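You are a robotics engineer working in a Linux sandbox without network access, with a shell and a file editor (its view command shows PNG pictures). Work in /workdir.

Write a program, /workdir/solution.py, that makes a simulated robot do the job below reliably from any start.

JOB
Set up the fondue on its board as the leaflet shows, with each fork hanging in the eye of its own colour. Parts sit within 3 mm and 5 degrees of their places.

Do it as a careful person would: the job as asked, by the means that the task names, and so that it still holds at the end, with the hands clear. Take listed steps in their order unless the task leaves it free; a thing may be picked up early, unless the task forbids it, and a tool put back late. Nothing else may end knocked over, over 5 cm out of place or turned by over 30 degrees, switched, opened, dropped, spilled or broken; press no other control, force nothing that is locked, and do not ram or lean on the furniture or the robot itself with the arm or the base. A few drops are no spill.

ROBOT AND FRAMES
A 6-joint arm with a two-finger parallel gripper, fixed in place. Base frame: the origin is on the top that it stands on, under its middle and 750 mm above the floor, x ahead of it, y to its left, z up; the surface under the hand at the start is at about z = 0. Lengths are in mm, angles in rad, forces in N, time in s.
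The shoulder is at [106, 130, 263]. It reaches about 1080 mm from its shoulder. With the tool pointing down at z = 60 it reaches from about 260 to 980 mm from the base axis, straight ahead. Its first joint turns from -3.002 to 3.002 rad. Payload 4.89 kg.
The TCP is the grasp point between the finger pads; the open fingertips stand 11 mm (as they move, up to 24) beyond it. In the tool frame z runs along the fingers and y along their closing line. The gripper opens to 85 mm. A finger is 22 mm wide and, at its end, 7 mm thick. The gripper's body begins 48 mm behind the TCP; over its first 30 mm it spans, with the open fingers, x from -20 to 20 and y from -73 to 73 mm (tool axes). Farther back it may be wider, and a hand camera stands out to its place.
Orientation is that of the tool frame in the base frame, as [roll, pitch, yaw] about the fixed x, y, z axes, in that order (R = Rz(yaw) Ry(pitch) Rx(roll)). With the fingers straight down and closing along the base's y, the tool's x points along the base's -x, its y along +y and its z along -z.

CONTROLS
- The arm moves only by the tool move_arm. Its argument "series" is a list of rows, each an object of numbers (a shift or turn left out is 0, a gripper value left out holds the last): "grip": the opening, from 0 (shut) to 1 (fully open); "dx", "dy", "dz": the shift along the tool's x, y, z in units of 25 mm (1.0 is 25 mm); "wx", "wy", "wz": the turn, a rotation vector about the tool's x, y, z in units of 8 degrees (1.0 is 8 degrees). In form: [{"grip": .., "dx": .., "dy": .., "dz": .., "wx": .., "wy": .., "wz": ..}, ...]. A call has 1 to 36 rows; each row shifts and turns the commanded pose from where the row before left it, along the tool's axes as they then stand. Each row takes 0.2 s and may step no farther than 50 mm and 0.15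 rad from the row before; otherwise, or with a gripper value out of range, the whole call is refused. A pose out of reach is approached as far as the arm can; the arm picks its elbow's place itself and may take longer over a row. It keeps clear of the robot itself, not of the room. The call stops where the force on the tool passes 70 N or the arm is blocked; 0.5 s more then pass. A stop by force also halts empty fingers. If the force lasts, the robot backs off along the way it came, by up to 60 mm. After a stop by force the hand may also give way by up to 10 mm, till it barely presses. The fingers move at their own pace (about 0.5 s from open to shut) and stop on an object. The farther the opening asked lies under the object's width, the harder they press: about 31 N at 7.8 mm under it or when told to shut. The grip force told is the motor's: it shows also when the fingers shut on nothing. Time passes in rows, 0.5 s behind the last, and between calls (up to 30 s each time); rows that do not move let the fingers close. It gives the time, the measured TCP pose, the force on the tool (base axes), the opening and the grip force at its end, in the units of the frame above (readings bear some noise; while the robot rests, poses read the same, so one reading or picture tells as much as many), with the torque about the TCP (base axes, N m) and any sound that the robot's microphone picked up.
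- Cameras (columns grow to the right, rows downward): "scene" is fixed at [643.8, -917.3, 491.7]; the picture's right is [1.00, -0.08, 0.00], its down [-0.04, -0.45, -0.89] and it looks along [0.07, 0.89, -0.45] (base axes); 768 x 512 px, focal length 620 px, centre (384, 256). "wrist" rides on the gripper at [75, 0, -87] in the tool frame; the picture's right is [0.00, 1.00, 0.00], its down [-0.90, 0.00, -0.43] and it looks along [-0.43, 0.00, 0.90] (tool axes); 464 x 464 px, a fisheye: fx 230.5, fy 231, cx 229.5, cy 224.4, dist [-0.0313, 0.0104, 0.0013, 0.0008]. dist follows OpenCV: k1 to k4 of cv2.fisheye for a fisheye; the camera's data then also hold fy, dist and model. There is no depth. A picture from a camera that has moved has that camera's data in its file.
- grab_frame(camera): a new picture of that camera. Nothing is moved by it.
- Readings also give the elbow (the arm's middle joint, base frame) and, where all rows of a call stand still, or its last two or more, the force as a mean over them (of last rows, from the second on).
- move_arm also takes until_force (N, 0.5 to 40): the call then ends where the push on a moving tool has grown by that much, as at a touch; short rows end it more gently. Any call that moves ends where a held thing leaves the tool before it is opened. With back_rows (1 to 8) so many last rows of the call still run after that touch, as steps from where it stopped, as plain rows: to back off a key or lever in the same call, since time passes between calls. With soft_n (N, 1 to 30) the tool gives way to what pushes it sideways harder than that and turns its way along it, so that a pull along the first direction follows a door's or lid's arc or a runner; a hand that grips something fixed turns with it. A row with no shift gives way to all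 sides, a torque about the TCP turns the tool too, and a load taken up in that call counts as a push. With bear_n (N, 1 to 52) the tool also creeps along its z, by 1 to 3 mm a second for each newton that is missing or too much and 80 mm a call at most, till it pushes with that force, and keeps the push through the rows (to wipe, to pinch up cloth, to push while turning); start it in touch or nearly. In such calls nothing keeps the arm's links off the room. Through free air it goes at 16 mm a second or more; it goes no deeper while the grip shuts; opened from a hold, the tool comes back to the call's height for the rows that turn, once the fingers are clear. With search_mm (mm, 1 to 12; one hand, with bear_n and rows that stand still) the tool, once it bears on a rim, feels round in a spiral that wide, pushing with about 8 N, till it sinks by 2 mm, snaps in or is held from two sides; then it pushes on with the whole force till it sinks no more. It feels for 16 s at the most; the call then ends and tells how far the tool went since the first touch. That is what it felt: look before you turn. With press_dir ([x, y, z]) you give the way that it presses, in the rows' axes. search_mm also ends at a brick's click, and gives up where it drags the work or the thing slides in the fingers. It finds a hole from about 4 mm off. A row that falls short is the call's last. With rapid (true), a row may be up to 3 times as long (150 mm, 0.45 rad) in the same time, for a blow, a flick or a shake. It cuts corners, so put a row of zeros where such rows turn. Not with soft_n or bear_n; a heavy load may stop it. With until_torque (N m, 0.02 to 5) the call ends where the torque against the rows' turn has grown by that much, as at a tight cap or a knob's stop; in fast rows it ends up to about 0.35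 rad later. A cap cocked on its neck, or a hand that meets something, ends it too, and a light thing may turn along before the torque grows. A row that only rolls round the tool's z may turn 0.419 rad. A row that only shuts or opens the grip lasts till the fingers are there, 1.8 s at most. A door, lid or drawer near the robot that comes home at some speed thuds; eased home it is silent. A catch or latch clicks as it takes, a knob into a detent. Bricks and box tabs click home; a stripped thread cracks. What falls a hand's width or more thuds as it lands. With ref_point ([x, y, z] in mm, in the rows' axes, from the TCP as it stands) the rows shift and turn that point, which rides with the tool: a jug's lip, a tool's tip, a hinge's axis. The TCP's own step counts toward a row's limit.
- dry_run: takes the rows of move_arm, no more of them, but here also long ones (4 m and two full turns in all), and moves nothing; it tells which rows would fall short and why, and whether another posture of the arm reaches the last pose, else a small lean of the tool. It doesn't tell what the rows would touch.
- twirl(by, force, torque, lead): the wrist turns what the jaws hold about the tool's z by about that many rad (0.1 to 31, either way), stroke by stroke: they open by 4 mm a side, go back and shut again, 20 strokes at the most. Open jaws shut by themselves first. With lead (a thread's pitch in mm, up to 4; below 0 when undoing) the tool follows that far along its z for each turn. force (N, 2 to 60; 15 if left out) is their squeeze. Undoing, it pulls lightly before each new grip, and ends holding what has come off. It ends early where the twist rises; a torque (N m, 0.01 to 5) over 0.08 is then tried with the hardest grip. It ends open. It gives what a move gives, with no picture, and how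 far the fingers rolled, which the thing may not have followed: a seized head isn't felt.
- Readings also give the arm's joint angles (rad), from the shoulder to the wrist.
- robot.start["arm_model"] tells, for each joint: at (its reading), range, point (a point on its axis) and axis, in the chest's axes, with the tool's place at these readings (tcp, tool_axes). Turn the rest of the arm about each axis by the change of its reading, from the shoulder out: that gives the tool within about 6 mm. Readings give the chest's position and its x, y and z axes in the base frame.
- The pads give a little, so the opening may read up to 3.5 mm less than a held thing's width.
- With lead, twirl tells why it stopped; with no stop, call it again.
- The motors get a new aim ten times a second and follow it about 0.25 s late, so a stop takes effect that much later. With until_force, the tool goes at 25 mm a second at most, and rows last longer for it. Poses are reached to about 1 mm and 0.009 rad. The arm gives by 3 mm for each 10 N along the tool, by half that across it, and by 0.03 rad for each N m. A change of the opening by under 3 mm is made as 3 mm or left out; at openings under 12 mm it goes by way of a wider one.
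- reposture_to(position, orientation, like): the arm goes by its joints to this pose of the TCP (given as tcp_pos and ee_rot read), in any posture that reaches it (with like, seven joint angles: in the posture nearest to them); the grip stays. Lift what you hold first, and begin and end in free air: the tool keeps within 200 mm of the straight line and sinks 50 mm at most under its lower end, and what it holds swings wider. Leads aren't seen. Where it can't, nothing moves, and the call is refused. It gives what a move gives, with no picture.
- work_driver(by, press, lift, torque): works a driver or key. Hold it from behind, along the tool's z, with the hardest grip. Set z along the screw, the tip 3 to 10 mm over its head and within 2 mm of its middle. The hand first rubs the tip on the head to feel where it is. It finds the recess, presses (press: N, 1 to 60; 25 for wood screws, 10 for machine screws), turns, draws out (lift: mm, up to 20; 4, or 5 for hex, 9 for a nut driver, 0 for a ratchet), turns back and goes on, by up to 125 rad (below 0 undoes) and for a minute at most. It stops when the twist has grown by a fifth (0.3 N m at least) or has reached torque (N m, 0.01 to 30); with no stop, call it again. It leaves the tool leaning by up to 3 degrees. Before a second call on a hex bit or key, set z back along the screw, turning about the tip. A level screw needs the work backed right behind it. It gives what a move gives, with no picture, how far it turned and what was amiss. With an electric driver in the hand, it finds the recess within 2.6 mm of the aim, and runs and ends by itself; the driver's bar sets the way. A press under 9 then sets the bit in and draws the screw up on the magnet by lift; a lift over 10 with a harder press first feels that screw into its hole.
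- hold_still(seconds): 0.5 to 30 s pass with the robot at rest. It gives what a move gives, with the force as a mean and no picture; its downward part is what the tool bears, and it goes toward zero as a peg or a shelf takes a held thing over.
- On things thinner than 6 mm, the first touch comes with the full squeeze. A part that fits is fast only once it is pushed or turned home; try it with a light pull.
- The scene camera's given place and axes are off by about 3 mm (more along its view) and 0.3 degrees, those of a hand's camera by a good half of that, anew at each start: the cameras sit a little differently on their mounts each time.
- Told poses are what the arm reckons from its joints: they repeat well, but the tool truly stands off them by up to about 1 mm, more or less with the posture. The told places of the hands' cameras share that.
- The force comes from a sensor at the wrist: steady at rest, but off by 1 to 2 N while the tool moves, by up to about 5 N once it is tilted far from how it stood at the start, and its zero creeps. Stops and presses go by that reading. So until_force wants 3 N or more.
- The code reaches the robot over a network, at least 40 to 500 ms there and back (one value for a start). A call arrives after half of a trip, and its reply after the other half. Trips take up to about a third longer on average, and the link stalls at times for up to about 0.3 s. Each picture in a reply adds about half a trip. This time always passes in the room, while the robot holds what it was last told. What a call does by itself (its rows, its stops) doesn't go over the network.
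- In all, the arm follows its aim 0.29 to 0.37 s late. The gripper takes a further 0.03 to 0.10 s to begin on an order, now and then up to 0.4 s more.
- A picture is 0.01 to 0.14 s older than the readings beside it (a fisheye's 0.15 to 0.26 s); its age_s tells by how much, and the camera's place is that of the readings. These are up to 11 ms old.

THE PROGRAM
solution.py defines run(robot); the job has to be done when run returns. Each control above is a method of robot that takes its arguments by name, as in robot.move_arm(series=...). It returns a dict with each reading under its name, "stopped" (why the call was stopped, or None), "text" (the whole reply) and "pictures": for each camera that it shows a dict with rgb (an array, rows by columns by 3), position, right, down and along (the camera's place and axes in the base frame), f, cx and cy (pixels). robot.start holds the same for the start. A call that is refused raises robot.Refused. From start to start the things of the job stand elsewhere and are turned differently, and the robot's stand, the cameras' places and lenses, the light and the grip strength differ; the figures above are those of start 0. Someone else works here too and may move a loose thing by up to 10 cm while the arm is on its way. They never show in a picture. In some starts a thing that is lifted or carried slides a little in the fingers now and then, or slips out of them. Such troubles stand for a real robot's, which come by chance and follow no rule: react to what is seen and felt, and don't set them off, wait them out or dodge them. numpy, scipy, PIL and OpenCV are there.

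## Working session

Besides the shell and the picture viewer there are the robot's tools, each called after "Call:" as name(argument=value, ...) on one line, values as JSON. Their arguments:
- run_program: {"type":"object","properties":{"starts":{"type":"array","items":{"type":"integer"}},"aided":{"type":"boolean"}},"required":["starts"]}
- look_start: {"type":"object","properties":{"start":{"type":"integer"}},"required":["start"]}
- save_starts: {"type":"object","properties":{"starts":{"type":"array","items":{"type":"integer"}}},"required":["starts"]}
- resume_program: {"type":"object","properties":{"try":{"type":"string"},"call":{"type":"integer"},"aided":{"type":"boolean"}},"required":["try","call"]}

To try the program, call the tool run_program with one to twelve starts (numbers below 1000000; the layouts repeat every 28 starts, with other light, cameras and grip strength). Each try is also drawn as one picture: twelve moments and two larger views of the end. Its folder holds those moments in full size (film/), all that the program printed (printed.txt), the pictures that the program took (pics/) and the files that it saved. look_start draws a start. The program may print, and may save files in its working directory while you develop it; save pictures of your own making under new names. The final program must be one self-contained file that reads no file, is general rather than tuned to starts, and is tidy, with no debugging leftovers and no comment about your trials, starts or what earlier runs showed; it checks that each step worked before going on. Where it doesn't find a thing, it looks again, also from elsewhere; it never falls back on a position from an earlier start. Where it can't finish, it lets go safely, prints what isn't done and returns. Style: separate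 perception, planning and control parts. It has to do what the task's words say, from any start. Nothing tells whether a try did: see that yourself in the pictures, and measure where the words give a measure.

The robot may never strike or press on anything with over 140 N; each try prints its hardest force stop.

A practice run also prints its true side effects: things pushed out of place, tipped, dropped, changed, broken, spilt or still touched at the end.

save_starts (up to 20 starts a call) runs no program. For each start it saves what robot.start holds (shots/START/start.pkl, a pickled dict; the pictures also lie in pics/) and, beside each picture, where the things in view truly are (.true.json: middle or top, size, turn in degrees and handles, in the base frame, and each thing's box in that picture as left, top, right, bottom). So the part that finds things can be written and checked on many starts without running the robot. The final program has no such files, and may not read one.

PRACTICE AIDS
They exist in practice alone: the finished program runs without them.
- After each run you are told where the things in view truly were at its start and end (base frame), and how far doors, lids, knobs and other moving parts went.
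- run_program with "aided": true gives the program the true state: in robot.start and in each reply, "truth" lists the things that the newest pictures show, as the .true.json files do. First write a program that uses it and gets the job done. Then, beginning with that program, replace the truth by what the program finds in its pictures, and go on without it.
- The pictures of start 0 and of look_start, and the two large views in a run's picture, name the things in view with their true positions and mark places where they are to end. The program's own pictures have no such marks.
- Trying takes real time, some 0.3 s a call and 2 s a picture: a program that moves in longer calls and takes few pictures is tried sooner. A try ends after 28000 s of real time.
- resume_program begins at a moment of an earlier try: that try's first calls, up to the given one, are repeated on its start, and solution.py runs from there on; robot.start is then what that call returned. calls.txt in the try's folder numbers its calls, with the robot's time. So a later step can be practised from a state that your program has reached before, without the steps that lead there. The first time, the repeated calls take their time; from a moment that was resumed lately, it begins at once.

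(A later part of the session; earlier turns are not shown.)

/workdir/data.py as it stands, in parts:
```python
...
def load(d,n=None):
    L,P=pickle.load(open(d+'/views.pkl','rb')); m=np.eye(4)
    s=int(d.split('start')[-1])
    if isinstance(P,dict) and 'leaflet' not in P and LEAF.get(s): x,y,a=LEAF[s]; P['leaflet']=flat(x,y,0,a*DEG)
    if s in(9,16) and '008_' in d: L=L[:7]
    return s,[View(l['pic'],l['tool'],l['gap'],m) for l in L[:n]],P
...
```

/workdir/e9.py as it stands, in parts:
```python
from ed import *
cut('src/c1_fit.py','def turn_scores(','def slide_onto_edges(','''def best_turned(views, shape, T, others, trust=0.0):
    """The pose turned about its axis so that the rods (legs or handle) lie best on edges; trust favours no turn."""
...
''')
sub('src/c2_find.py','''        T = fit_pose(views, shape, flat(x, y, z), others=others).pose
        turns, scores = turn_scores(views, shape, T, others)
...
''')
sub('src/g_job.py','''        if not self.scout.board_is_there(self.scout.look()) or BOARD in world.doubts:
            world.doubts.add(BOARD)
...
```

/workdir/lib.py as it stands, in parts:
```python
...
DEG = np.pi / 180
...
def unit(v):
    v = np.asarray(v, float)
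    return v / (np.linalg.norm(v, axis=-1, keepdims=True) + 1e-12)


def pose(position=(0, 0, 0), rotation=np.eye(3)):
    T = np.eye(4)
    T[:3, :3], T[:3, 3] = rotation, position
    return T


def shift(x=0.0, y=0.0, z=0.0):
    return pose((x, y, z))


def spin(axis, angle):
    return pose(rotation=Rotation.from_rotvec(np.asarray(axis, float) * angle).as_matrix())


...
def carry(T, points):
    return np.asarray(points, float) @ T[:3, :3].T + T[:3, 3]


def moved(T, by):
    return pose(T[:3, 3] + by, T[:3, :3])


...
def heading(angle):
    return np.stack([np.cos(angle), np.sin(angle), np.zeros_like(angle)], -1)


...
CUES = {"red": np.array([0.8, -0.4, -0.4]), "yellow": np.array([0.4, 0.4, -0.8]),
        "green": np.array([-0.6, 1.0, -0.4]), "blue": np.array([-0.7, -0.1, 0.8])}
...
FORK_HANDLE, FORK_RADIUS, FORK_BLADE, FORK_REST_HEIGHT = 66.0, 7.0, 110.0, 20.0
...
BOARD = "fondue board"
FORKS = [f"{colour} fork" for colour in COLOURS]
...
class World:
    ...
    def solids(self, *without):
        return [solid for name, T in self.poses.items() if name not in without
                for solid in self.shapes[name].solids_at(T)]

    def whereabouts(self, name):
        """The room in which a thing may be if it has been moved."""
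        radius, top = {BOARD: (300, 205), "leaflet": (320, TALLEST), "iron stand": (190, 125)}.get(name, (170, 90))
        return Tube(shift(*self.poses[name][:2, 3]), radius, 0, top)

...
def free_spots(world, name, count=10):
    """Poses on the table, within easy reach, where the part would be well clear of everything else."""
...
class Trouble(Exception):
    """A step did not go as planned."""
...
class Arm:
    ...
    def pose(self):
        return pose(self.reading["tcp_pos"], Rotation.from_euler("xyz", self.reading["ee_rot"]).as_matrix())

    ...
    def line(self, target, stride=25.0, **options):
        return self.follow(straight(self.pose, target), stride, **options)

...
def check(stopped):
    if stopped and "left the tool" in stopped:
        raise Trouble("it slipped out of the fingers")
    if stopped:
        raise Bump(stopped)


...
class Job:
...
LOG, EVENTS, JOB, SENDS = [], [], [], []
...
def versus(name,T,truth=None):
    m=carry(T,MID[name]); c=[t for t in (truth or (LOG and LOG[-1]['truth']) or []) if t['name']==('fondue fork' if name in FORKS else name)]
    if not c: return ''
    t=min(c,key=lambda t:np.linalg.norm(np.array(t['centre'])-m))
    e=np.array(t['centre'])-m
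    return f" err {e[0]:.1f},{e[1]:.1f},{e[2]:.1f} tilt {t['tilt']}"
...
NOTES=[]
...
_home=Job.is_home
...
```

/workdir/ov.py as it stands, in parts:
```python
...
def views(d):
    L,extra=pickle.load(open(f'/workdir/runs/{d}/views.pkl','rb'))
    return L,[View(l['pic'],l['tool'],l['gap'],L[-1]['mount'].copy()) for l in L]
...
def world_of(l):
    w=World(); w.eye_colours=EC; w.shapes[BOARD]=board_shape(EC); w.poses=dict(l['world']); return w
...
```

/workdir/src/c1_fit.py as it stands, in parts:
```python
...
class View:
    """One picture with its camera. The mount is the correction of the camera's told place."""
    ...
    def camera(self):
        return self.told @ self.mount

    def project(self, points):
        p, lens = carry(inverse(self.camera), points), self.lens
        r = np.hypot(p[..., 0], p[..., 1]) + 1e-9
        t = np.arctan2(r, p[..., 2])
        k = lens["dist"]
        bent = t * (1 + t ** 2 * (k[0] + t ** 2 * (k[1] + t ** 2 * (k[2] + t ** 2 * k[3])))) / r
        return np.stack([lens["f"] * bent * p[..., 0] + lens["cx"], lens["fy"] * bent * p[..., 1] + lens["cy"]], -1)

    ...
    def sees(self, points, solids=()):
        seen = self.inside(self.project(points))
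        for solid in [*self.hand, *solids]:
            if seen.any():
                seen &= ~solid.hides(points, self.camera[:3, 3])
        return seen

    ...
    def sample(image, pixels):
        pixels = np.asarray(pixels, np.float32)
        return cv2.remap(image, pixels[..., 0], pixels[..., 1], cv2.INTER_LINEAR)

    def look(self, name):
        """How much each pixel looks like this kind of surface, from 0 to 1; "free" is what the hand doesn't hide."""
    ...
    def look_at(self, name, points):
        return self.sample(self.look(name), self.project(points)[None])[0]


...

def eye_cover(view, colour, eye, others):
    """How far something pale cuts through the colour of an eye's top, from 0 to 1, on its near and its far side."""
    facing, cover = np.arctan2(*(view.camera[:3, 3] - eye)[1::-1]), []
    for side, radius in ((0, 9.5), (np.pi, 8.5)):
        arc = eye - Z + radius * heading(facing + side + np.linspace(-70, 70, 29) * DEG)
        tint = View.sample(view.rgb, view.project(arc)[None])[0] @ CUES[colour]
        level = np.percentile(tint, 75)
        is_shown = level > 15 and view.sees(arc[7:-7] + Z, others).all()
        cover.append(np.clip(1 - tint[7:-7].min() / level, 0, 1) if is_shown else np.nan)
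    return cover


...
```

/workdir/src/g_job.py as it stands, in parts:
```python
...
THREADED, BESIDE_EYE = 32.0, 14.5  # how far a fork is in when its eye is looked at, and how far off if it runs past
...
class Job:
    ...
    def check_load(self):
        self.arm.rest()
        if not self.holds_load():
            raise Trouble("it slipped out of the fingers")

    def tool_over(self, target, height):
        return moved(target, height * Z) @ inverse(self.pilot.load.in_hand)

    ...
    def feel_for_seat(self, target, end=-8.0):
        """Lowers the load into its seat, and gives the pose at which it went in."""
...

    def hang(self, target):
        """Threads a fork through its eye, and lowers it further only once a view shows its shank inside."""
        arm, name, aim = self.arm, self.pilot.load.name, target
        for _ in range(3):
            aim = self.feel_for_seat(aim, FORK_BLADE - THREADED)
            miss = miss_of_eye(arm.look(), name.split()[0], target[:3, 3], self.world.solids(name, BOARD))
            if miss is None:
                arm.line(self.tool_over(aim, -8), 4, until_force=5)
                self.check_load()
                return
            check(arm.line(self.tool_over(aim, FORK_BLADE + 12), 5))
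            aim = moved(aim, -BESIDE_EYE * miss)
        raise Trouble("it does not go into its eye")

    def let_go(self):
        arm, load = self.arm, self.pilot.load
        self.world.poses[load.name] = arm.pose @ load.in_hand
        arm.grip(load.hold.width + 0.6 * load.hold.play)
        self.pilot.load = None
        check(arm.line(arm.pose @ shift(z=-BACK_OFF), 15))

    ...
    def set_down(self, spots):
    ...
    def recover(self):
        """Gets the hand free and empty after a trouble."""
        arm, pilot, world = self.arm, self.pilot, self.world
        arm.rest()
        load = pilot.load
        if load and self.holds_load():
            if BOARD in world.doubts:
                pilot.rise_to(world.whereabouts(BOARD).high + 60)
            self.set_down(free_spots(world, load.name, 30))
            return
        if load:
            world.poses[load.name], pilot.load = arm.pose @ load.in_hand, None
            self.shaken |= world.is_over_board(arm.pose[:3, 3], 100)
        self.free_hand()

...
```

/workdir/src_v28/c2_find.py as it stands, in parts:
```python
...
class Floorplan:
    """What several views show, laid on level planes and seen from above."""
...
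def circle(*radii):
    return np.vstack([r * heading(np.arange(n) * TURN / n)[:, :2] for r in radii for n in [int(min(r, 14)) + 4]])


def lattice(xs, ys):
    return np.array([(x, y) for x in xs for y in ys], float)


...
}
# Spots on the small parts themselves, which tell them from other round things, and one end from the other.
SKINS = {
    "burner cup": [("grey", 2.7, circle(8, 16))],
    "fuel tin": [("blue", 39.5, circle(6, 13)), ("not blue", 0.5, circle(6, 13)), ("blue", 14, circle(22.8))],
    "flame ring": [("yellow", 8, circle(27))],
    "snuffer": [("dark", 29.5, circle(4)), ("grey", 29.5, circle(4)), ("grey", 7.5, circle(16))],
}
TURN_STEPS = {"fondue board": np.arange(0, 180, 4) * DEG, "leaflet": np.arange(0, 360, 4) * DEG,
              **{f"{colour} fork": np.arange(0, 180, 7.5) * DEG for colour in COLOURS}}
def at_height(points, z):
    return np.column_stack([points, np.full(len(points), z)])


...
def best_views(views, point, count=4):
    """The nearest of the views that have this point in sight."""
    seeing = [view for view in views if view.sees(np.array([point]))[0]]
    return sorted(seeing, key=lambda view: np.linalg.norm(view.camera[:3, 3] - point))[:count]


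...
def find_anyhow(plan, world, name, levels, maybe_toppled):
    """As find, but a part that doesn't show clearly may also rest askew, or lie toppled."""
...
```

View /workdir/v/a.png

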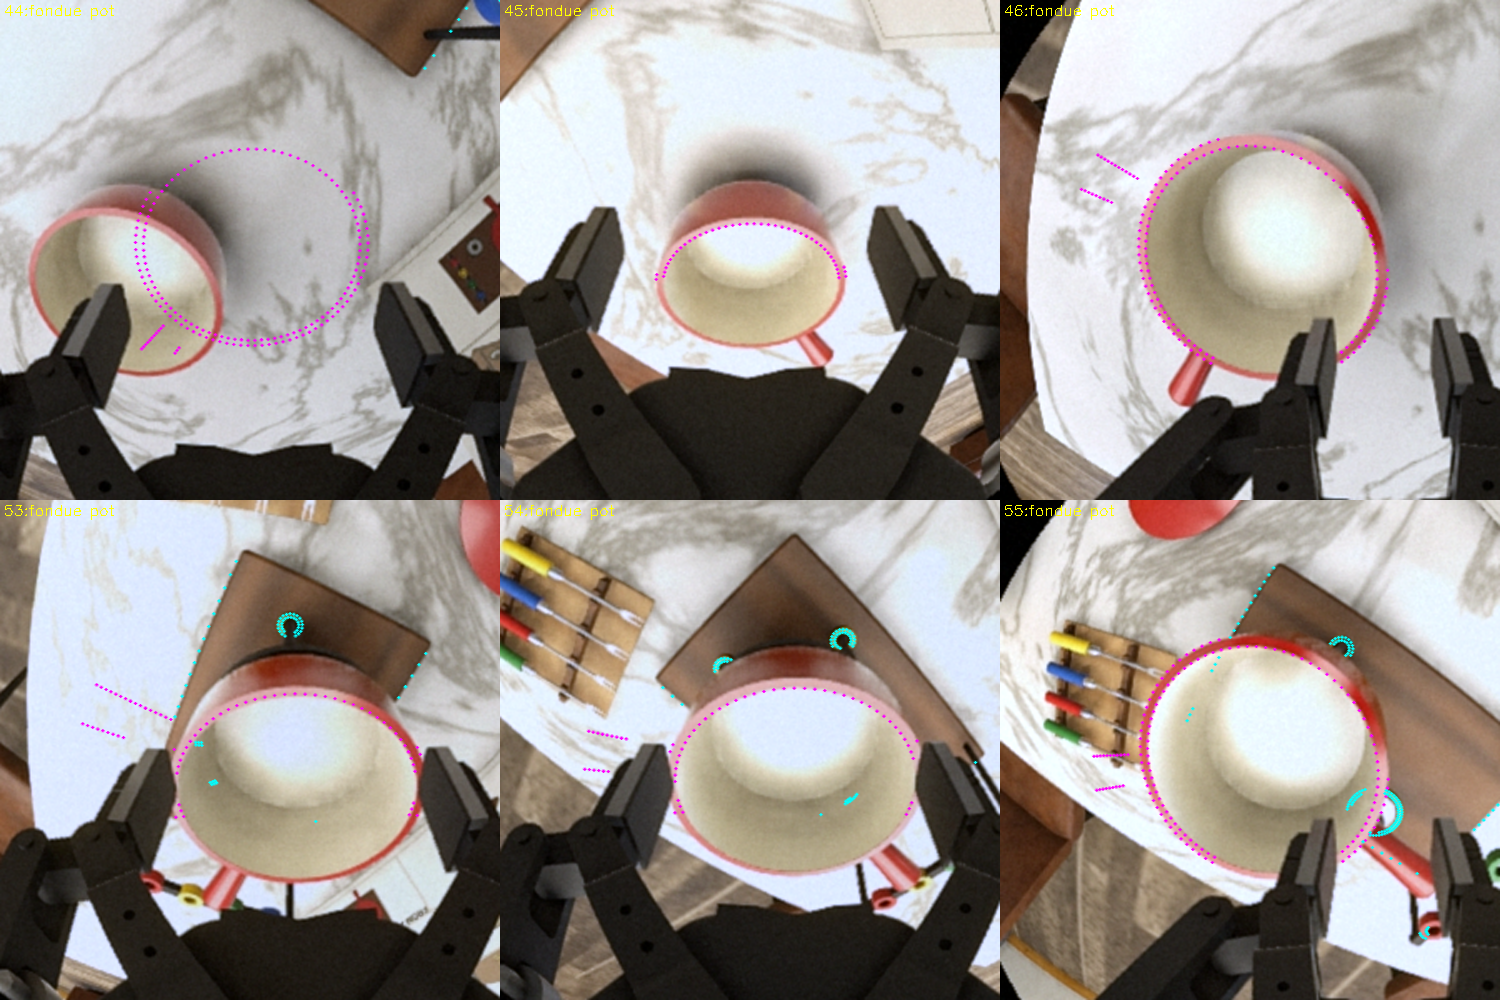

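```bash
cd /workdir && python3 - <<'E'
def edit(p,*pairs):
    s=open(p).read()
    for a,b in pairs:
        assert s.count(a)==1,a
        s=s.replace(a,b)
    open(p,'w').write(s)
s=open('src/c1_fit.py').read(); s=s[:s.index('\n\ndef eye_cover')]
s+='''

def eye_top(view, eye, side, others):
    """The colours along three arcs on the near (1) or far (-1) side of an eye's top; None if that is hidden."""
    facing = np.arctan2(*(side * (view.camera[:3, 3] - eye))[1::-1])
    arcs = eye - Z + np.multiply.outer((8, 9, 10), heading(facing + np.arange(-60, 61, 5) * DEG))
    return View.sample(view.rgb, view.project(arcs)) if view.sees(arcs[1] + Z, others).all() else None


def side_of_eye(view, colour, eye, others):
    """Whether a fork's shank runs down before an eye (1), behind it (-1) or through it (0).

    Before the eye it cuts through the colour of the near side. In it, it mirrors that colour, and shows as a stripe
    on the far side."""
    near, far = (eye_top(view, eye, side, others) for side in (1, -1))
    if near is not None:
        tint = near.mean(0) @ CUES[colour]
        if tint[6:-6].min() < 0.5 * np.percentile(tint, 75):
            return 1
    if far is not None:
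        left, middle, right = far[:, :-12], far[:, 6:-6], far[:, 12:]
        stripe = np.sqrt(np.maximum(np.sum((middle - left) * (middle - right), -1), 0))
        if np.mean(2 * stripe / np.linalg.norm(left + right, axis=-1), 0).max() < 0.19:
            return -1
    return 0
'''
open('src/c1_fit.py','w').write(s)
edit('src/c2_find.py',
 ("# Spots on the small parts themselves, which tell them from other round things, and one end from the other.",
  "# Spots on the parts themselves, which tell them from other round things, and one end from the other."),
 ('''    "snuffer": [("dark", 29.5, circle(4)), ("grey", 29.5, circle(4)), ("grey", 7.5, circle(16))],
''','''    "snuffer": [("dark", 29.5, circle(4)), ("grey", 29.5, circle(4)), ("grey", 7.5, circle(16))],
    "fondue pot": [("red", 69, lattice(range(96, 125, 7), [-2, 2]))],
'''))
s=open('src/g_job.py').read()
old=s[s.index('    def hang(self'):s.index('    def let_go(self')]
edit('src/g_job.py',(old,'''    def thread(self, target):
        """Brings a fork's tines through its eye, as a view confirms, and gives the pose at which they went in."""
        arm, name, aim, was_before = self.arm, self.pilot.load.name, target, False
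        for _ in range(3):
            aim = self.feel_for_seat(aim, FORK_BLADE - THREADED)
            view = arm.look()
            side = side_of_eye(view, name.split()[0], target[:3, 3], self.world.solids(name, BOARD))
            if side == 0 or (side < 0 and was_before):  # one step can't take it across the whole eye
                return aim
            was_before = side > 0
            check(arm.line(self.tool_over(aim, FORK_BLADE + 12), 5))
            aim = moved(aim, side * BESIDE_EYE * unit((target - view.camera)[:3, 3] * (1, 1, 0)))
        raise Trouble("it does not go into its eye")

    def hang(self, target):
        """A fork that has swung in the fingers is off at its tines, and much less so at its handle."""
        off = (self.thread(target) - target)[:3, 3]
        self.arm.line(self.tool_over(moved(target, off / 5), -8), 4, until_force=5)
        self.check_load()

'''),
('''            self.set_down(free_spots(world, load.name, 30))
            return
''','''            rise = 4 if load.name in FORKS else 0  # the fingertips may reach below a fork
            self.set_down([moved(spot, rise * Z) for spot in free_spots(world, load.name, 30)])
            world.doubts.add(load.name)
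            return
'''))
E
bash mk.sh; python3 lint.py
cat > f7.py <<'E'
from ov import *
import glob,collections
O=pickle.load(open('eyeviews.pkl','rb')); C=collections.Counter()
for o in O:
    v=View(o['pic'],o['tool'],o['gap'],o['mount']); c,eye,off,_=o['eye']; w=world_of(o)
    others=w.solids(c+' fork',BOARD); s=side_of_eye(v,c,eye,others); t=0 if abs(off)<10 else int(np.sign(off))
    C[t,s]+=1; C['hidden']+=sum(eye_top(v,eye,k,others) is None for k in (1,-1))
    if t!=s: print(o['run'],o['i'],c,round(off),s)
print(C)
L,V=views('032_start2008')
for idx in ((44,45),(53,54),(61,62)):
    w=world_of(L[idx[0]]); place=w.poses['fondue pot'][:3,3]*(1,1,0); room=w.whereabouts('fondue pot')
    w.poses.pop('fondue pot')
    f=find_anyhow(Floorplan([V[i] for i in idx],place-room.radius,place+room.radius,room.radius/110),w,'fondue pot',[0,18,97],False)[0]
    print(idx,round(f.merit,2),versus('fondue pot',f.pose,L[idx[1]]['truth']))
M=[]
for f in sorted(glob.glob('runs/0[23]*/views.pkl')):
    d=f.split('/')[1]; L,_=pickle.load(open(f,'rb'))
    k=[i for i,l in enumerate(L) if l['world'] and 'fondue pot' in l['world']]
    if not k or k[0]<9: continue
    w=world_of(L[k[0]]); T=w.poses['fondue pot']; V=[View(l['pic'],l['tool'],l['gap'],L[-1]['mount']) for l in L[:k[0]]]
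    vs=best_views(V,T[:3,3],5); spots=carry(T,at_height(SKINS['fondue pot'][0][2],69)); solids=w.solids()
    seen=[x for v in vs for x in v.look_at('red',spots)[v.sees(spots,solids)]]
    M.append((round(float(np.mean(seen)),2) if seen else 9,len(seen),d))
print(len(M),sorted(M)[:8],min(m[1] for m in M))
E
python3 f7.py
```

```text
unused run 2325
032_start2005 67 green -14 0
Counter({(0, 0): 44, (1, 1): 26, (-1, -1): 10, (-1, 0): 1, 'hidden': 0})
(44, 45) 0.31  err 30.3,26.4,0.2 tilt 0
(53, 54) 0.21  err 55.7,12.0,0.1 tilt 0
(61, 62) 0.46  err -0.5,-0.5,0.0 tilt 0
49 [(0.57, 20, '022_start103'), (0.57, 30, '023_start115'), (0.6, 20, '023_start103'), (0.65, 18, '021_start92'), (0.73, 31, '032_start2006'), (0.77, 28, '020_start92'), (0.82, 24, '022_start100'), (0.83, 24, '023_start100')] 10
```

```bash
cd /workdir && cat > inj.py <<'E'

_side=side_of_eye
def side_of_eye(view,colour,eye,others):
    s=_side(view,colour,eye,others); l=LOG[-1]
    l['eye']=(colour,eye,np.nan,(s,s)); NOTES.append(f"{colour[0]}{s:+d}")
    return s
_hang=Job.hang
_rng=np.random.default_rng()
_errs=list(_rng.permutation([-7,6.5,-4,4,99]))
if _errs[0]==99: _errs=_errs[::-1]
def dev_hang(self,target):
    e=_errs.pop() if _errs else 0
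    NOTES.append(f'[{e}]')
    if e==99: raise Trouble('forced')
    ld=self.pilot.load
    ld.in_hand=ld.in_hand@shift(z=20)@spin(X,e*DEG)@shift(z=-20)
    r=_hang(self,target); NOTES.append('s%.0f'%((self.arm.pose@ld.in_hand)[2,3]-target[2,3]))
    return r
Job.hang=dev_hang
def dev_home(self,target,short):
    r=_home(self,target,short)
    if not r: NOTES.append('rim')
    return r
Job.is_home=dev_home
E
cat lib.py inj.py > solution.py; python3 -c "import solution"
```

```text
(no output)
```

Call:
run_program(starts=[1015,1019,2008,2003,2007,2011,2012,2013,2014,2015], aided=true)

```text
start 1015: the program ran to its end; ended at 1093 s after 601 calls; force stops 0; side effects: none; picture: runs/033_start1015/film.png
truly, at the start (base frame, mm): fondue board middle [645.0, 69.0, 68.0], turned 49.0 degrees; burner cup middle [1077.0, 217.0, 12.0], turned 160.0 degrees; fuel tin middle [668.0, -141.0, 20.0], turned -106.0 degrees; flame ring middle [754.0, -44.0, 8.0], turned 41.0 degrees; snuffer middle [838.0, 57.0, 16.0], turned 16.0 degrees; iron stand middle [931.0, 139.0, 43.0], turned -138.0 degrees; fondue pot middle [861.0, 306.0, 36.0], turned 131.0 degrees; pot lid middle [430.0, -131.0, 20.0], turned 49.0 degrees; fondue fork middle [574.0, -324.0, 20.0], turned -54.0 degrees; fondue fork middle [552.0, -295.0, 20.0], turned -54.0 degrees; fondue fork middle [531.0, -266.0, 20.0], turned -54.0 degrees; fondue fork middle [510.0, -237.0, 20.0], turned -54.0 degrees; fork rest middle [540.0, -282.0, 12.0], turned -144.0 degrees
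truly, at the end (base frame, mm): fondue board middle [645.0, 69.0, 68.0], turned 49.0 degrees; burner cup middle [606.0, 24.0, 30.0], turned 64.0 degrees; fuel tin middle [607.0, 23.0, 42.0], turned -93.0 degrees; flame ring middle [606.0, 23.0, 58.0], turned 42.0 degrees; snuffer middle [717.0, 76.0, 34.0], turned 37.0 degrees; iron stand middle [606.0, 23.0, 61.0], turned 169.0 degrees; fondue pot middle [629.0, 5.0, 133.0], turned 50.0 degrees; pot lid middle [606.0, 24.0, 182.0], turned 79.0 degrees; fondue fork middle [708.0, 170.0, 113.0], turned 81.0 degrees; fondue fork middle [765.0, 120.0, 113.0], turned 30.0 degrees; fondue fork middle [679.0, 195.0, 113.0], turned 109.0 degrees; fondue fork middle [737.0, 146.0, 113.0], turned 120.0 degrees; leaflet middle [571.0, 344.0, 133.0], turned 39.0 degrees
The fondue is set up.
[6.5] | rim | r-1 | rim | rim | r+0 | s2 | [4.0] | rim | y+0 | s85 | 57 yellow fork: it does not sit right | [-4.0] | rim | rim | y+1 | y+0 | s2 | [99.0] | 76 green fork: forced | [-7.0] | rim | rim | g+1 | rim | g+0 | s1 | [0] | b+0 | s-0

start 1019: the program ran to its end; ended at 1157 s after 568 calls; force stops 0; side effects: none; picture: runs/033_start1019/film.png
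truly, at the start (base frame, mm): fondue board middle [637.0, 24.0, 68.0], turned 50.0 degrees; burner cup middle [1047.0, 345.0, 12.0], turned 174.0 degrees; fuel tin middle [900.0, 43.0, 20.0], turned 56.0 degrees; flame ring middle [765.0, -79.0, 8.0], turned 59.0 degrees; snuffer middle [714.0, -149.0, 16.0], turned 24.0 degrees; iron stand middle [971.0, 139.0, 43.0], turned 52.0 degrees; fondue pot middle [850.0, 292.0, 36.0], turned 155.0 degrees; pot lid middle [353.0, -77.0, 20.0], turned 80.0 degrees; fondue fork middle [562.0, -357.0, 20.0], turned -53.0 degrees; fondue fork middle [540.0, -329.0, 20.0], turned -53.0 degrees; fondue fork middle [518.0, -300.0, 20.0], turned -53.0 degrees; fondue fork middle [496.0, -272.0, 20.0], turned -53.0 degrees; fork rest middle [527.0, -316.0, 12.0], turned -143.0 degrees
truly, at the end (base frame, mm): fondue board middle [637.0, 24.0, 68.0], turned 50.0 degrees; burner cup middle [598.0, -23.0, 30.0], turned 161.0 degrees; fuel tin middle [598.0, -23.0, 42.0], turned 47.0 degrees; flame ring middle [597.0, -23.0, 58.0], turned 60.0 degrees; snuffer middle [708.0, 31.0, 34.0], turned 56.0 degrees; iron stand middle [598.0, -23.0, 61.0], turned 50.0 degrees; fondue pot middle [621.0, -41.0, 133.0], turned 51.0 degrees; pot lid middle [598.0, -23.0, 182.0], turned 107.0 degrees; fondue fork middle [697.0, 127.0, 113.0], turned 89.0 degrees; fondue fork middle [756.0, 78.0, 113.0], turned 73.0 degrees; fondue fork middle [669.0, 151.0, 113.0], turned 100.0 degrees; fondue fork middle [727.0, 102.0, 113.0], turned 82.0 degrees
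The fondue is set up.
16 burner cup: stopped in row 2: the arm was blocked; the commanded pose is | 23 burner cup: it slipped out of the fingers | 31 fuel tin: it slipped out of the fingers | [99.0] | 65 red fork: forced | [6.5] | r-1 | r+0 | s4 | [-7.0] | y+1 | y+0 | s14 | [4.0] | rim | rim | g+0 | s12 | [-4.0] | rim | rim | b+1 | b+0 | s1

start 2008: the program ran to its end; ended at 1410 s after 715 calls; force stops 0; side effects: none; picture: runs/033_start2008/film.png
truly, at the start (base frame, mm): fondue board middle [602.0, -122.0, 68.0], turned -5.0 degrees; burner cup middle [1048.0, -247.0, 12.0], turned -166.0 degrees; fuel tin middle [512.0, -335.0, 20.0], turned -85.0 degrees; flame ring middle [635.0, -310.0, 8.0], turned 16.0 degrees; snuffer middle [714.0, -302.0, 16.0], turned -1.0 degrees; iron stand middle [863.0, -285.0, 43.0], turned -24.0 degrees; fondue pot middle [933.0, -99.0, 36.0], turned 81.0 degrees; pot lid middle [323.0, 23.0, 20.0], turned -85.0 degrees; fondue fork middle [342.0, -281.0, 20.0], turned -81.0 degrees; fondue fork middle [336.0, -245.0, 20.0], turned -81.0 degrees; fondue fork middle [331.0, -210.0, 20.0], turned -81.0 degrees; fondue fork middle [325.0, -174.0, 20.0], turned -81.0 degrees; leaflet middle [740.0, 173.0, 133.0], turned -15.0 degrees
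truly, at the end (base frame, mm): fondue board middle [602.0, -122.0, 68.0], turned -5.0 degrees; burner cup middle [542.0, -118.0, 30.0], turned -103.0 degrees; fuel tin middle [542.0, -118.0, 42.0], turned -66.0 degrees; flame ring middle [542.0, -118.0, 58.0], turned 29.0 degrees; snuffer middle [650.0, -176.0, 34.0], turned 6.0 degrees; iron stand middle [542.0, -118.0, 61.0], turned -4.0 degrees; fondue pot middle [541.0, -147.0, 133.0], turned -4.0 degrees; pot lid middle [542.0, -118.0, 182.0], turned -107.0 degrees; fondue fork middle [721.0, -113.0, 113.0], turned 3.0 degrees; fondue fork middle [715.0, -189.0, 113.0], turned -43.0 degrees; fondue fork middle [724.0, -75.0, 113.0], turned 132.0 degrees; fondue fork middle [718.0, -150.0, 113.0], turned -13.0 degrees; leaflet middle [740.0, 174.0, 133.0], turned -15.0 degrees
The fondue is set up.
14 burner cup: it slipped out of the fingers | [-7.0] | rim | rim | rim | r+1 | rim | r+0 | s11 | [99.0] | 64 yellow fork: forced | [4.0] | rim | rim | y+0 | s0 | [-4.0] | rim | rim | g+1 | g+0 | s0 | [6.5] | b+0 | s84 | 94 blue fork: it does not sit right | [0] | b+0 | s0

start 2003: the program ran to its end; ended at 883 s after 524 calls; force stops 0; side effects: none; picture: runs/033_start2003/film.png
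truly, at the start (base frame, mm): fondue board middle [573.0, -10.0, 68.0], turned 43.0 degrees; burner cup middle [959.0, 180.0, 12.0], turned 92.0 degrees; fuel tin middle [637.0, -219.0, 20.0], turned 69.0 degrees; flame ring middle [824.0, -87.0, 8.0], turned 57.0 degrees; snuffer middle [731.0, -69.0, 16.0], turned 105.0 degrees; iron stand middle [907.0, 21.0, 43.0], turned 128.0 degrees; fondue pot middle [878.0, 331.0, 36.0], turned 123.0 degrees; pot lid middle [337.0, -137.0, 20.0], turned 57.0 degrees; fondue fork middle [449.0, -429.0, 20.0], turned -72.0 degrees; fondue fork middle [438.0, -395.0, 20.0], turned -72.0 degrees; fondue fork middle [426.0, -361.0, 20.0], turned -72.0 degrees; fondue fork middle [415.0, -327.0, 20.0], turned -72.0 degrees; fork rest middle [430.0, -379.0, 12.0], turned -162.0 degrees
truly, at the end (base frame, mm): fondue board middle [573.0, -10.0, 68.0], turned 43.0 degrees; burner cup middle [530.0, -51.0, 30.0], turned 62.0 degrees; fuel tin middle [529.0, -50.0, 42.0], turned 82.0 degrees; flame ring middle [529.0, -50.0, 58.0], turned 27.0 degrees; snuffer middle [644.0, -11.0, 34.0], turned 135.0 degrees; iron stand middle [528.0, -52.0, 61.0], turned 163.0 degrees; fondue pot middle [550.0, -73.0, 133.0], turned 44.0 degrees; pot lid middle [529.0, -50.0, 182.0], turned 82.0 degrees; fondue fork middle [646.0, 84.0, 113.0], turned -5.0 degrees; fondue fork middle [697.0, 29.0, 113.0], turned 78.0 degrees; fondue fork middle [620.0, 112.0, 113.0], turned -17.0 degrees; fondue fork middle [672.0, 56.0, 113.0], turned 86.0 degrees; leaflet middle [486.0, 299.0, 133.0], turned 47.0 degrees
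The fondue is set up.
40 ?pot lid | 40 pot lid: it is not where it was | [4.0] | rim | r-1 | r+0 | s-0 | [-4.0] | rim | rim | y+1 | y+0 | s-0 | [99.0] | 61 green fork: forced | [-7.0] | g+1 | g+0 | s3 | [6.5] | b-1 | b+0 | s12

start 2007: the program ran to its end; ended at 1476 s after 887 calls; force stops 0; side effects: none; picture: runs/033_start2007/film.png
truly, at the start (base frame, mm): fondue board middle [486.0, -430.0, 68.0], turned -12.0 degrees; burner cup middle [964.0, -511.0, 12.0], turned 93.0 degrees; fuel tin middle [364.0, -628.0, 20.0], turned 45.0 degrees; flame ring middle [452.0, -628.0, 8.0], turned 103.0 degrees; snuffer middle [568.0, -623.0, 16.0], turned 10.0 degrees; iron stand middle [762.0, -612.0, 43.0], turned 45.0 degrees; fondue pot middle [806.0, -421.0, 36.0], turned 87.0 degrees; pot lid middle [210.0, -339.0, 20.0], turned -19.0 degrees; fondue fork middle [149.0, -615.0, 20.0], turned -80.0 degrees; fondue fork middle [143.0, -580.0, 20.0], turned -80.0 degrees; fondue fork middle [137.0, -544.0, 20.0], turned -80.0 degrees; fondue fork middle [131.0, -509.0, 20.0], turned -80.0 degrees; fork rest middle [138.0, -563.0, 12.0], turned -170.0 degrees; leaflet middle [597.0, -145.0, 133.0], turned 1.0 degrees
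truly, at the end (base frame, mm): fondue board middle [486.0, -430.0, 68.0], turned -12.0 degrees; burner cup middle [427.0, -418.0, 30.0], turned 129.0 degrees; fuel tin middle [427.0, -418.0, 42.0], turned 62.0 degrees; flame ring middle [427.0, -418.0, 58.0], turned 102.0 degrees; snuffer middle [526.0, -489.0, 34.0], turned 34.0 degrees; iron stand middle [428.0, -417.0, 61.0], turned -11.0 degrees; fondue pot middle [421.0, -447.0, 133.0], turned -12.0 degrees; pot lid middle [427.0, -417.0, 182.0], turned 6.0 degrees; fondue fork middle [605.0, -435.0, 113.0], turned 21.0 degrees; fondue fork middle [590.0, -509.0, 113.0], turned 24.0 degrees; fondue fork middle [613.0, -398.0, 113.0], turned 66.0 degrees; fondue fork middle [598.0, -473.0, 113.0], turned -43.0 degrees; leaflet middle [597.0, -144.0, 133.0], turned 1.0 degrees
The fondue is set up.
[99.0] | 53 red fork: forced | [-4.0] | rim | rim | rim | rim | rim | rim | 59 red fork: it does not go into its seat | [4.0] | rim | rim | r+0 | s0 | [-7.0] | rim | rim | rim | rim | y+1 | rim | rim | y+1 | rim | rim | y+1 | 76 yellow fork: it does not go into its eye | [6.5] | rim | rim | rim | y-1 | rim | rim | rim | rim | y+0 | s11 | [0] | g-1 | rim | rim | rim | rim | rim | rim | 89 green fork: it does not go into its seat | [0] | g+0 | s-1 | [0] | b+0 | s-1

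start 2011: the program ran to its end; ended at 1165 s after 593 calls; force stops 0; side effects: none; picture: runs/033_start2011/film.png
truly, at the start (base frame, mm): fondue board middle [670.0, -1.0, 68.0], turned 41.0 degrees; burner cup middle [1064.0, 206.0, 12.0], turned -147.0 degrees; fuel tin middle [535.0, 95.0, 20.0], turned -83.0 degrees; flame ring middle [709.0, -198.0, 8.0], turned -24.0 degrees; snuffer middle [988.0, 267.0, 16.0], turned -61.0 degrees; iron stand middle [936.0, 117.0, 43.0], turned 46.0 degrees; fondue pot middle [861.0, 312.0, 36.0], turned 129.0 degrees; pot lid middle [343.0, -54.0, 20.0], turned -69.0 degrees; fondue fork middle [502.0, -286.0, 20.0], turned -75.0 degrees; fondue fork middle [493.0, -251.0, 20.0], turned -75.0 degrees; fondue fork middle [484.0, -216.0, 20.0], turned -75.0 degrees; fondue fork middle [475.0, -181.0, 20.0], turned -75.0 degrees; fork rest middle [486.0, -234.0, 12.0], turned -165.0 degrees
truly, at the end (base frame, mm): fondue board middle [670.0, -1.0, 68.0], turned 41.0 degrees; burner cup middle [624.0, -40.0, 30.0], turned 113.0 degrees; fuel tin middle [625.0, -40.0, 42.0], turned -96.0 degrees; flame ring middle [625.0, -40.0, 58.0], turned -12.0 degrees; snuffer middle [742.0, -4.0, 34.0], turned -104.0 degrees; iron stand middle [625.0, -40.0, 61.0], turned 42.0 degrees; fondue pot middle [645.0, -63.0, 133.0], turned 42.0 degrees; pot lid middle [624.0, -40.0, 182.0], turned -70.0 degrees; fondue fork middle [746.0, 92.0, 113.0], turned 95.0 degrees; fondue fork middle [796.0, 35.0, 113.0], turned 16.0 degrees; fondue fork middle [720.0, 120.0, 113.0], turned 118.0 degrees; fondue fork middle [771.0, 63.0, 113.0], turned 61.0 degrees; leaflet middle [505.0, 331.0, 133.0],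 turned 52.0 degrees
The fondue is set up.
[4.0] | rim | rim | r+0 | s1 | [-4.0] | rim | rim | rim | rim | rim | y+0 | s0 | [99.0] | 65 green fork: forced | [-7.0] | g+1 | g+0 | s2 | [6.5] | b+0 | s84 | 84 blue fork: it does not sit right | [0] | b+0 | s1

start 2012: the program ran to its end; ended at 883 s after 513 calls; force stops 0; side effects: none; picture: runs/033_start2012/film.png
truly, at the start (base frame, mm): fondue board middle [630.0, 53.0, 68.0], turned 48.0 degrees; burner cup middle [1059.0, 176.0, 12.0], turned 75.0 degrees; fuel tin middle [681.0, -140.0, 20.0], turned 58.0 degrees; flame ring middle [809.0, -60.0, 8.0], turned -154.0 degrees; snuffer middle [845.0, 37.0, 16.0], turned -64.0 degrees; iron stand middle [948.0, 110.0, 43.0], turned 48.0 degrees; fondue pot middle [875.0, 292.0, 36.0], turned 138.0 degrees; pot lid middle [417.0, -107.0, 20.0], turned 43.0 degrees; fondue fork middle [581.0, -316.0, 20.0], turned -45.0 degrees; fondue fork middle [556.0, -290.0, 20.0], turned -45.0 degrees; fondue fork middle [531.0, -265.0, 20.0], turned -45.0 degrees; fondue fork middle [505.0, -239.0, 20.0], turned -45.0 degrees; leaflet middle [518.0, 340.0, 133.0], turned 32.0 degrees; fork rest middle [542.0, -279.0, 12.0], turned -135.0 degrees
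truly, at the end (base frame, mm): fondue board middle [630.0, 53.0, 68.0], turned 48.0 degrees; burner cup middle [590.0, 8.0, 30.0], turned -8.0 degrees; fuel tin middle [590.0, 8.0, 42.0], turned 69.0 degrees; flame ring middle [590.0, 8.0, 58.0], turned -154.0 degrees; snuffer middle [702.0, 59.0, 34.0], turned -40.0 degrees; iron stand middle [589.0, 8.0, 61.0], turned 48.0 degrees; fondue pot middle [611.0, -11.0, 133.0], turned 48.0 degrees; pot lid middle [590.0, 8.0, 182.0], turned 67.0 degrees; fondue fork middle [695.0, 153.0, 113.0], turned 93.0 degrees; fondue fork middle [751.0, 102.0, 113.0], turned 20.0 degrees; fondue fork middle [666.0, 179.0, 113.0], turned 102.0 degrees; fondue fork middle [723.0, 128.0, 113.0], turned 79.0 degrees; leaflet middle [518.0, 340.0, 133.0], turned 32.0 degrees
The fondue is set up.
[-4.0] | rim | rim | rim | rim | rim | r+0 | s1 | [6.5] | y-1 | y+0 | s12 | [-7.0] | g+1 | g+0 | s0 | [99.0] | 70 blue fork: forced | [4.0] | rim | b-1 | b+0 | s1

start 2013: the program ran to its end; ended at 888 s after 476 calls; force stops 0; side effects: none; picture: runs/033_start2013/film.png
truly, at the start (base frame, mm): fondue board middle [658.0, 11.0, 68.0], turned -135.0 degrees; burner cup middle [1076.0, 234.0, 12.0], turned 0.0 degrees; fuel tin middle [686.0, -219.0, 20.0], turned -137.0 degrees; flame ring middle [764.0, -100.0, 8.0], turned -100.0 degrees; snuffer middle [870.0, -25.0, 16.0], turned 56.0 degrees; iron stand middle [959.0, 117.0, 43.0], turned 30.0 degrees; fondue pot middle [850.0, 263.0, 36.0], turned 130.0 degrees; pot lid middle [372.0, -98.0, 20.0], turned 18.0 degrees; fondue fork middle [543.0, -269.0, 20.0], turned -42.0 degrees; fondue fork middle [516.0, -245.0, 20.0], turned -42.0 degrees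; fondue fork middle [489.0, -221.0, 20.0], turned -42.0 degrees; fondue fork middle [463.0, -197.0, 20.0], turned -42.0 degrees; fork rest middle [501.0, -234.0, 12.0], turned -132.0 degrees; leaflet middle [477.0, 303.0, 133.0], turned 35.0 degrees
truly, at the end (base frame, mm): fondue board middle [658.0, 11.0, 68.0], turned -135.0 degrees; burner cup middle [701.0, 53.0, 30.0], turned 50.0 degrees; fuel tin middle [701.0, 52.0, 42.0], turned -116.0 degrees; flame ring middle [701.0, 53.0, 58.0], turned -90.0 degrees; snuffer middle [586.0, 8.0, 34.0], turned -6.0 degrees; iron stand middle [701.0, 53.0, 61.0], turned -15.0 degrees; fondue pot middle [679.0, 74.0, 133.0], turned -135.0 degrees; pot lid middle [700.0, 53.0, 182.0], turned 51.0 degrees; fondue fork middle [590.0, -86.0, 113.0], turned 153.0 degrees; fondue fork middle [535.0, -33.0, 113.0], turned 9.0 degrees; fondue fork middle [616.0, -114.0, 113.0], turned -65.0 degrees; fondue fork middle [562.0, -60.0, 113.0], turned 104.0 degrees; leaflet middle [477.0, 303.0, 133.0], turned 35.0 degrees; fork rest middle [502.0, -234.0, 12.0], turned -132.0 degrees
The fondue is set up.
[4.0] | rim | r-1 | r+0 | s1 | [99.0] | 55 yellow fork: forced | [6.5] | y-1 | y+0 | s3 | [-7.0] | g+1 | g+0 | s0 | [-4.0] | rim | b+0 | s1

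start 2014: the program ran to its end; ended at 1270 s after 607 calls; force stops 0; side effects: none; picture: runs/033_start2014/film.png
truly, at the start (base frame, mm): fondue board middle [654.0, 32.0, 68.0], turned 45.0 degrees; burner cup middle [1082.0, 213.0, 12.0], turned 59.0 degrees; fuel tin middle [805.0, -7.0, 20.0], turned -35.0 degrees; flame ring middle [701.0, -141.0, 8.0], turned -112.0 degrees; snuffer middle [879.0, 19.0, 16.0], turned 98.0 degrees; iron stand middle [965.0, 112.0, 43.0], turned -150.0 degrees; fondue pot middle [882.0, 307.0, 36.0], turned -30.0 degrees; pot lid middle [364.0, -22.0, 20.0], turned -45.0 degrees; fondue fork middle [514.0, -313.0, 20.0], turned -38.0 degrees; fondue fork middle [485.0, -291.0, 20.0], turned -38.0 degrees; fondue fork middle [457.0, -269.0, 20.0], turned -38.0 degrees; fondue fork middle [428.0, -247.0, 20.0], turned -38.0 degrees; leaflet middle [561.0, 305.0, 133.0], turned 40.0 degrees
truly, at the end (base frame, mm): fondue board middle [654.0, 32.0, 68.0], turned 45.0 degrees; burner cup middle [612.0, -10.0, 30.0], turned 135.0 degrees; fuel tin middle [612.0, -10.0, 42.0], turned -14.0 degrees; flame ring middle [612.0, -11.0, 58.0], turned -103.0 degrees; snuffer middle [726.0, 34.0, 34.0], turned 113.0 degrees; iron stand middle [612.0, -10.0, 61.0], turned 165.0 degrees; fondue pot middle [632.0, -32.0, 133.0], turned 45.0 degrees; pot lid middle [611.0, -11.0, 182.0], turned -30.0 degrees; fondue fork middle [724.0, 129.0, 113.0], turned 126.0 degrees; fondue fork middle [778.0, 75.0, 113.0], turned 89.0 degrees; fondue fork middle [697.0, 156.0, 113.0], turned 105.0 degrees; fondue fork middle [751.0, 102.0, 113.0], turned 82.0 degrees; leaflet middle [560.0, 307.0, 133.0], turned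 40.0 degrees
The fondue is set up.
17 burner cup: stopped in row 6: the force on the tool changed by as much a | 29 ?iron stand | 29 fuel tin: something near it has moved | [99.0] | 60 red fork: forced | [-4.0] | rim | rim | r+1 | r+0 | s0 | [-7.0] | y+1 | y+0 | s12 | [6.5] | g+0 | s84 | 82 green fork: it does not sit right | [4.0] | rim | rim | g+0 | s-0 | [0] | b+0 | s-0

start 2015: the program ran to its end; ended at 1928 s after 1078 calls; force stops 0; side effects: none; picture: runs/033_start2015/film.png
truly, at the start (base frame, mm): fondue board middle [681.0, 42.0, 68.0], turned 40.0 degrees; burner cup middle [1083.0, 241.0, 12.0], turned -121.0 degrees; fuel tin middle [684.0, -194.0, 20.0], turned 126.0 degrees; flame ring middle [775.0, -111.0, 8.0], turned -81.0 degrees; snuffer middle [859.0, -3.0, 16.0], turned 97.0 degrees; iron stand middle [957.0, 135.0, 43.0], turned 169.0 degrees; fondue pot middle [856.0, 311.0, 36.0], turned 141.0 degrees; pot lid middle [442.0, -94.0, 20.0], turned 60.0 degrees; fondue fork middle [581.0, -309.0, 20.0], turned -45.0 degrees; fondue fork middle [555.0, -283.0, 20.0], turned -45.0 degrees; fondue fork middle [530.0, -258.0, 20.0], turned -45.0 degrees; fondue fork middle [504.0, -232.0, 20.0], turned -45.0 degrees; fork rest middle [541.0, -272.0, 12.0], turned -135.0 degrees
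truly, at the end (base frame, mm): fondue board middle [681.0, 42.0, 68.0], turned 40.0 degrees; burner cup middle [635.0, 3.0, 30.0], turned 129.0 degrees; fuel tin middle [635.0, 3.0, 42.0], turned 142.0 degrees; flame ring middle [635.0, 2.0, 58.0], turned -77.0 degrees; snuffer middle [753.0, 37.0, 34.0], turned 125.0 degrees; iron stand middle [635.0, 3.0, 61.0], turned 161.0 degrees; fondue pot middle [655.0, -20.0, 133.0], turned 40.0 degrees; pot lid middle [636.0, 2.0, 182.0], turned 83.0 degrees; fondue fork middle [759.0, 132.0, 113.0], turned 97.0 degrees; fondue fork middle [808.0, 75.0, 113.0], turned 84.0 degrees; fondue fork middle [734.0, 162.0, 113.0], turned -112.0 degrees; fondue fork middle [783.0, 104.0, 113.0], turned 90.0 degrees; leaflet middle [590.0, 364.0, 133.0], turned 40.0 degrees
The fondue is set up.
[99.0] | 47 red fork: forced | [6.5] | rim | r-1 | r+0 | s2 | [-7.0] | y+1 | y+0 | s12 | [-4.0] | rim | g+0 | s1 | [4.0] | rim | b+0 | s87 | 77 blue fork: it does not sit right | 101 blue fork: it slipped out of the fingers | 128 blue fork: it slipped out of the fingers | 155 blue fork: it slipped out of the fingers | 165 blue fork: it slipped out of the fingers | 175 blue fork: it slipped out of the fingers | [0] | rim | rim | rim | b+0 | s2
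```

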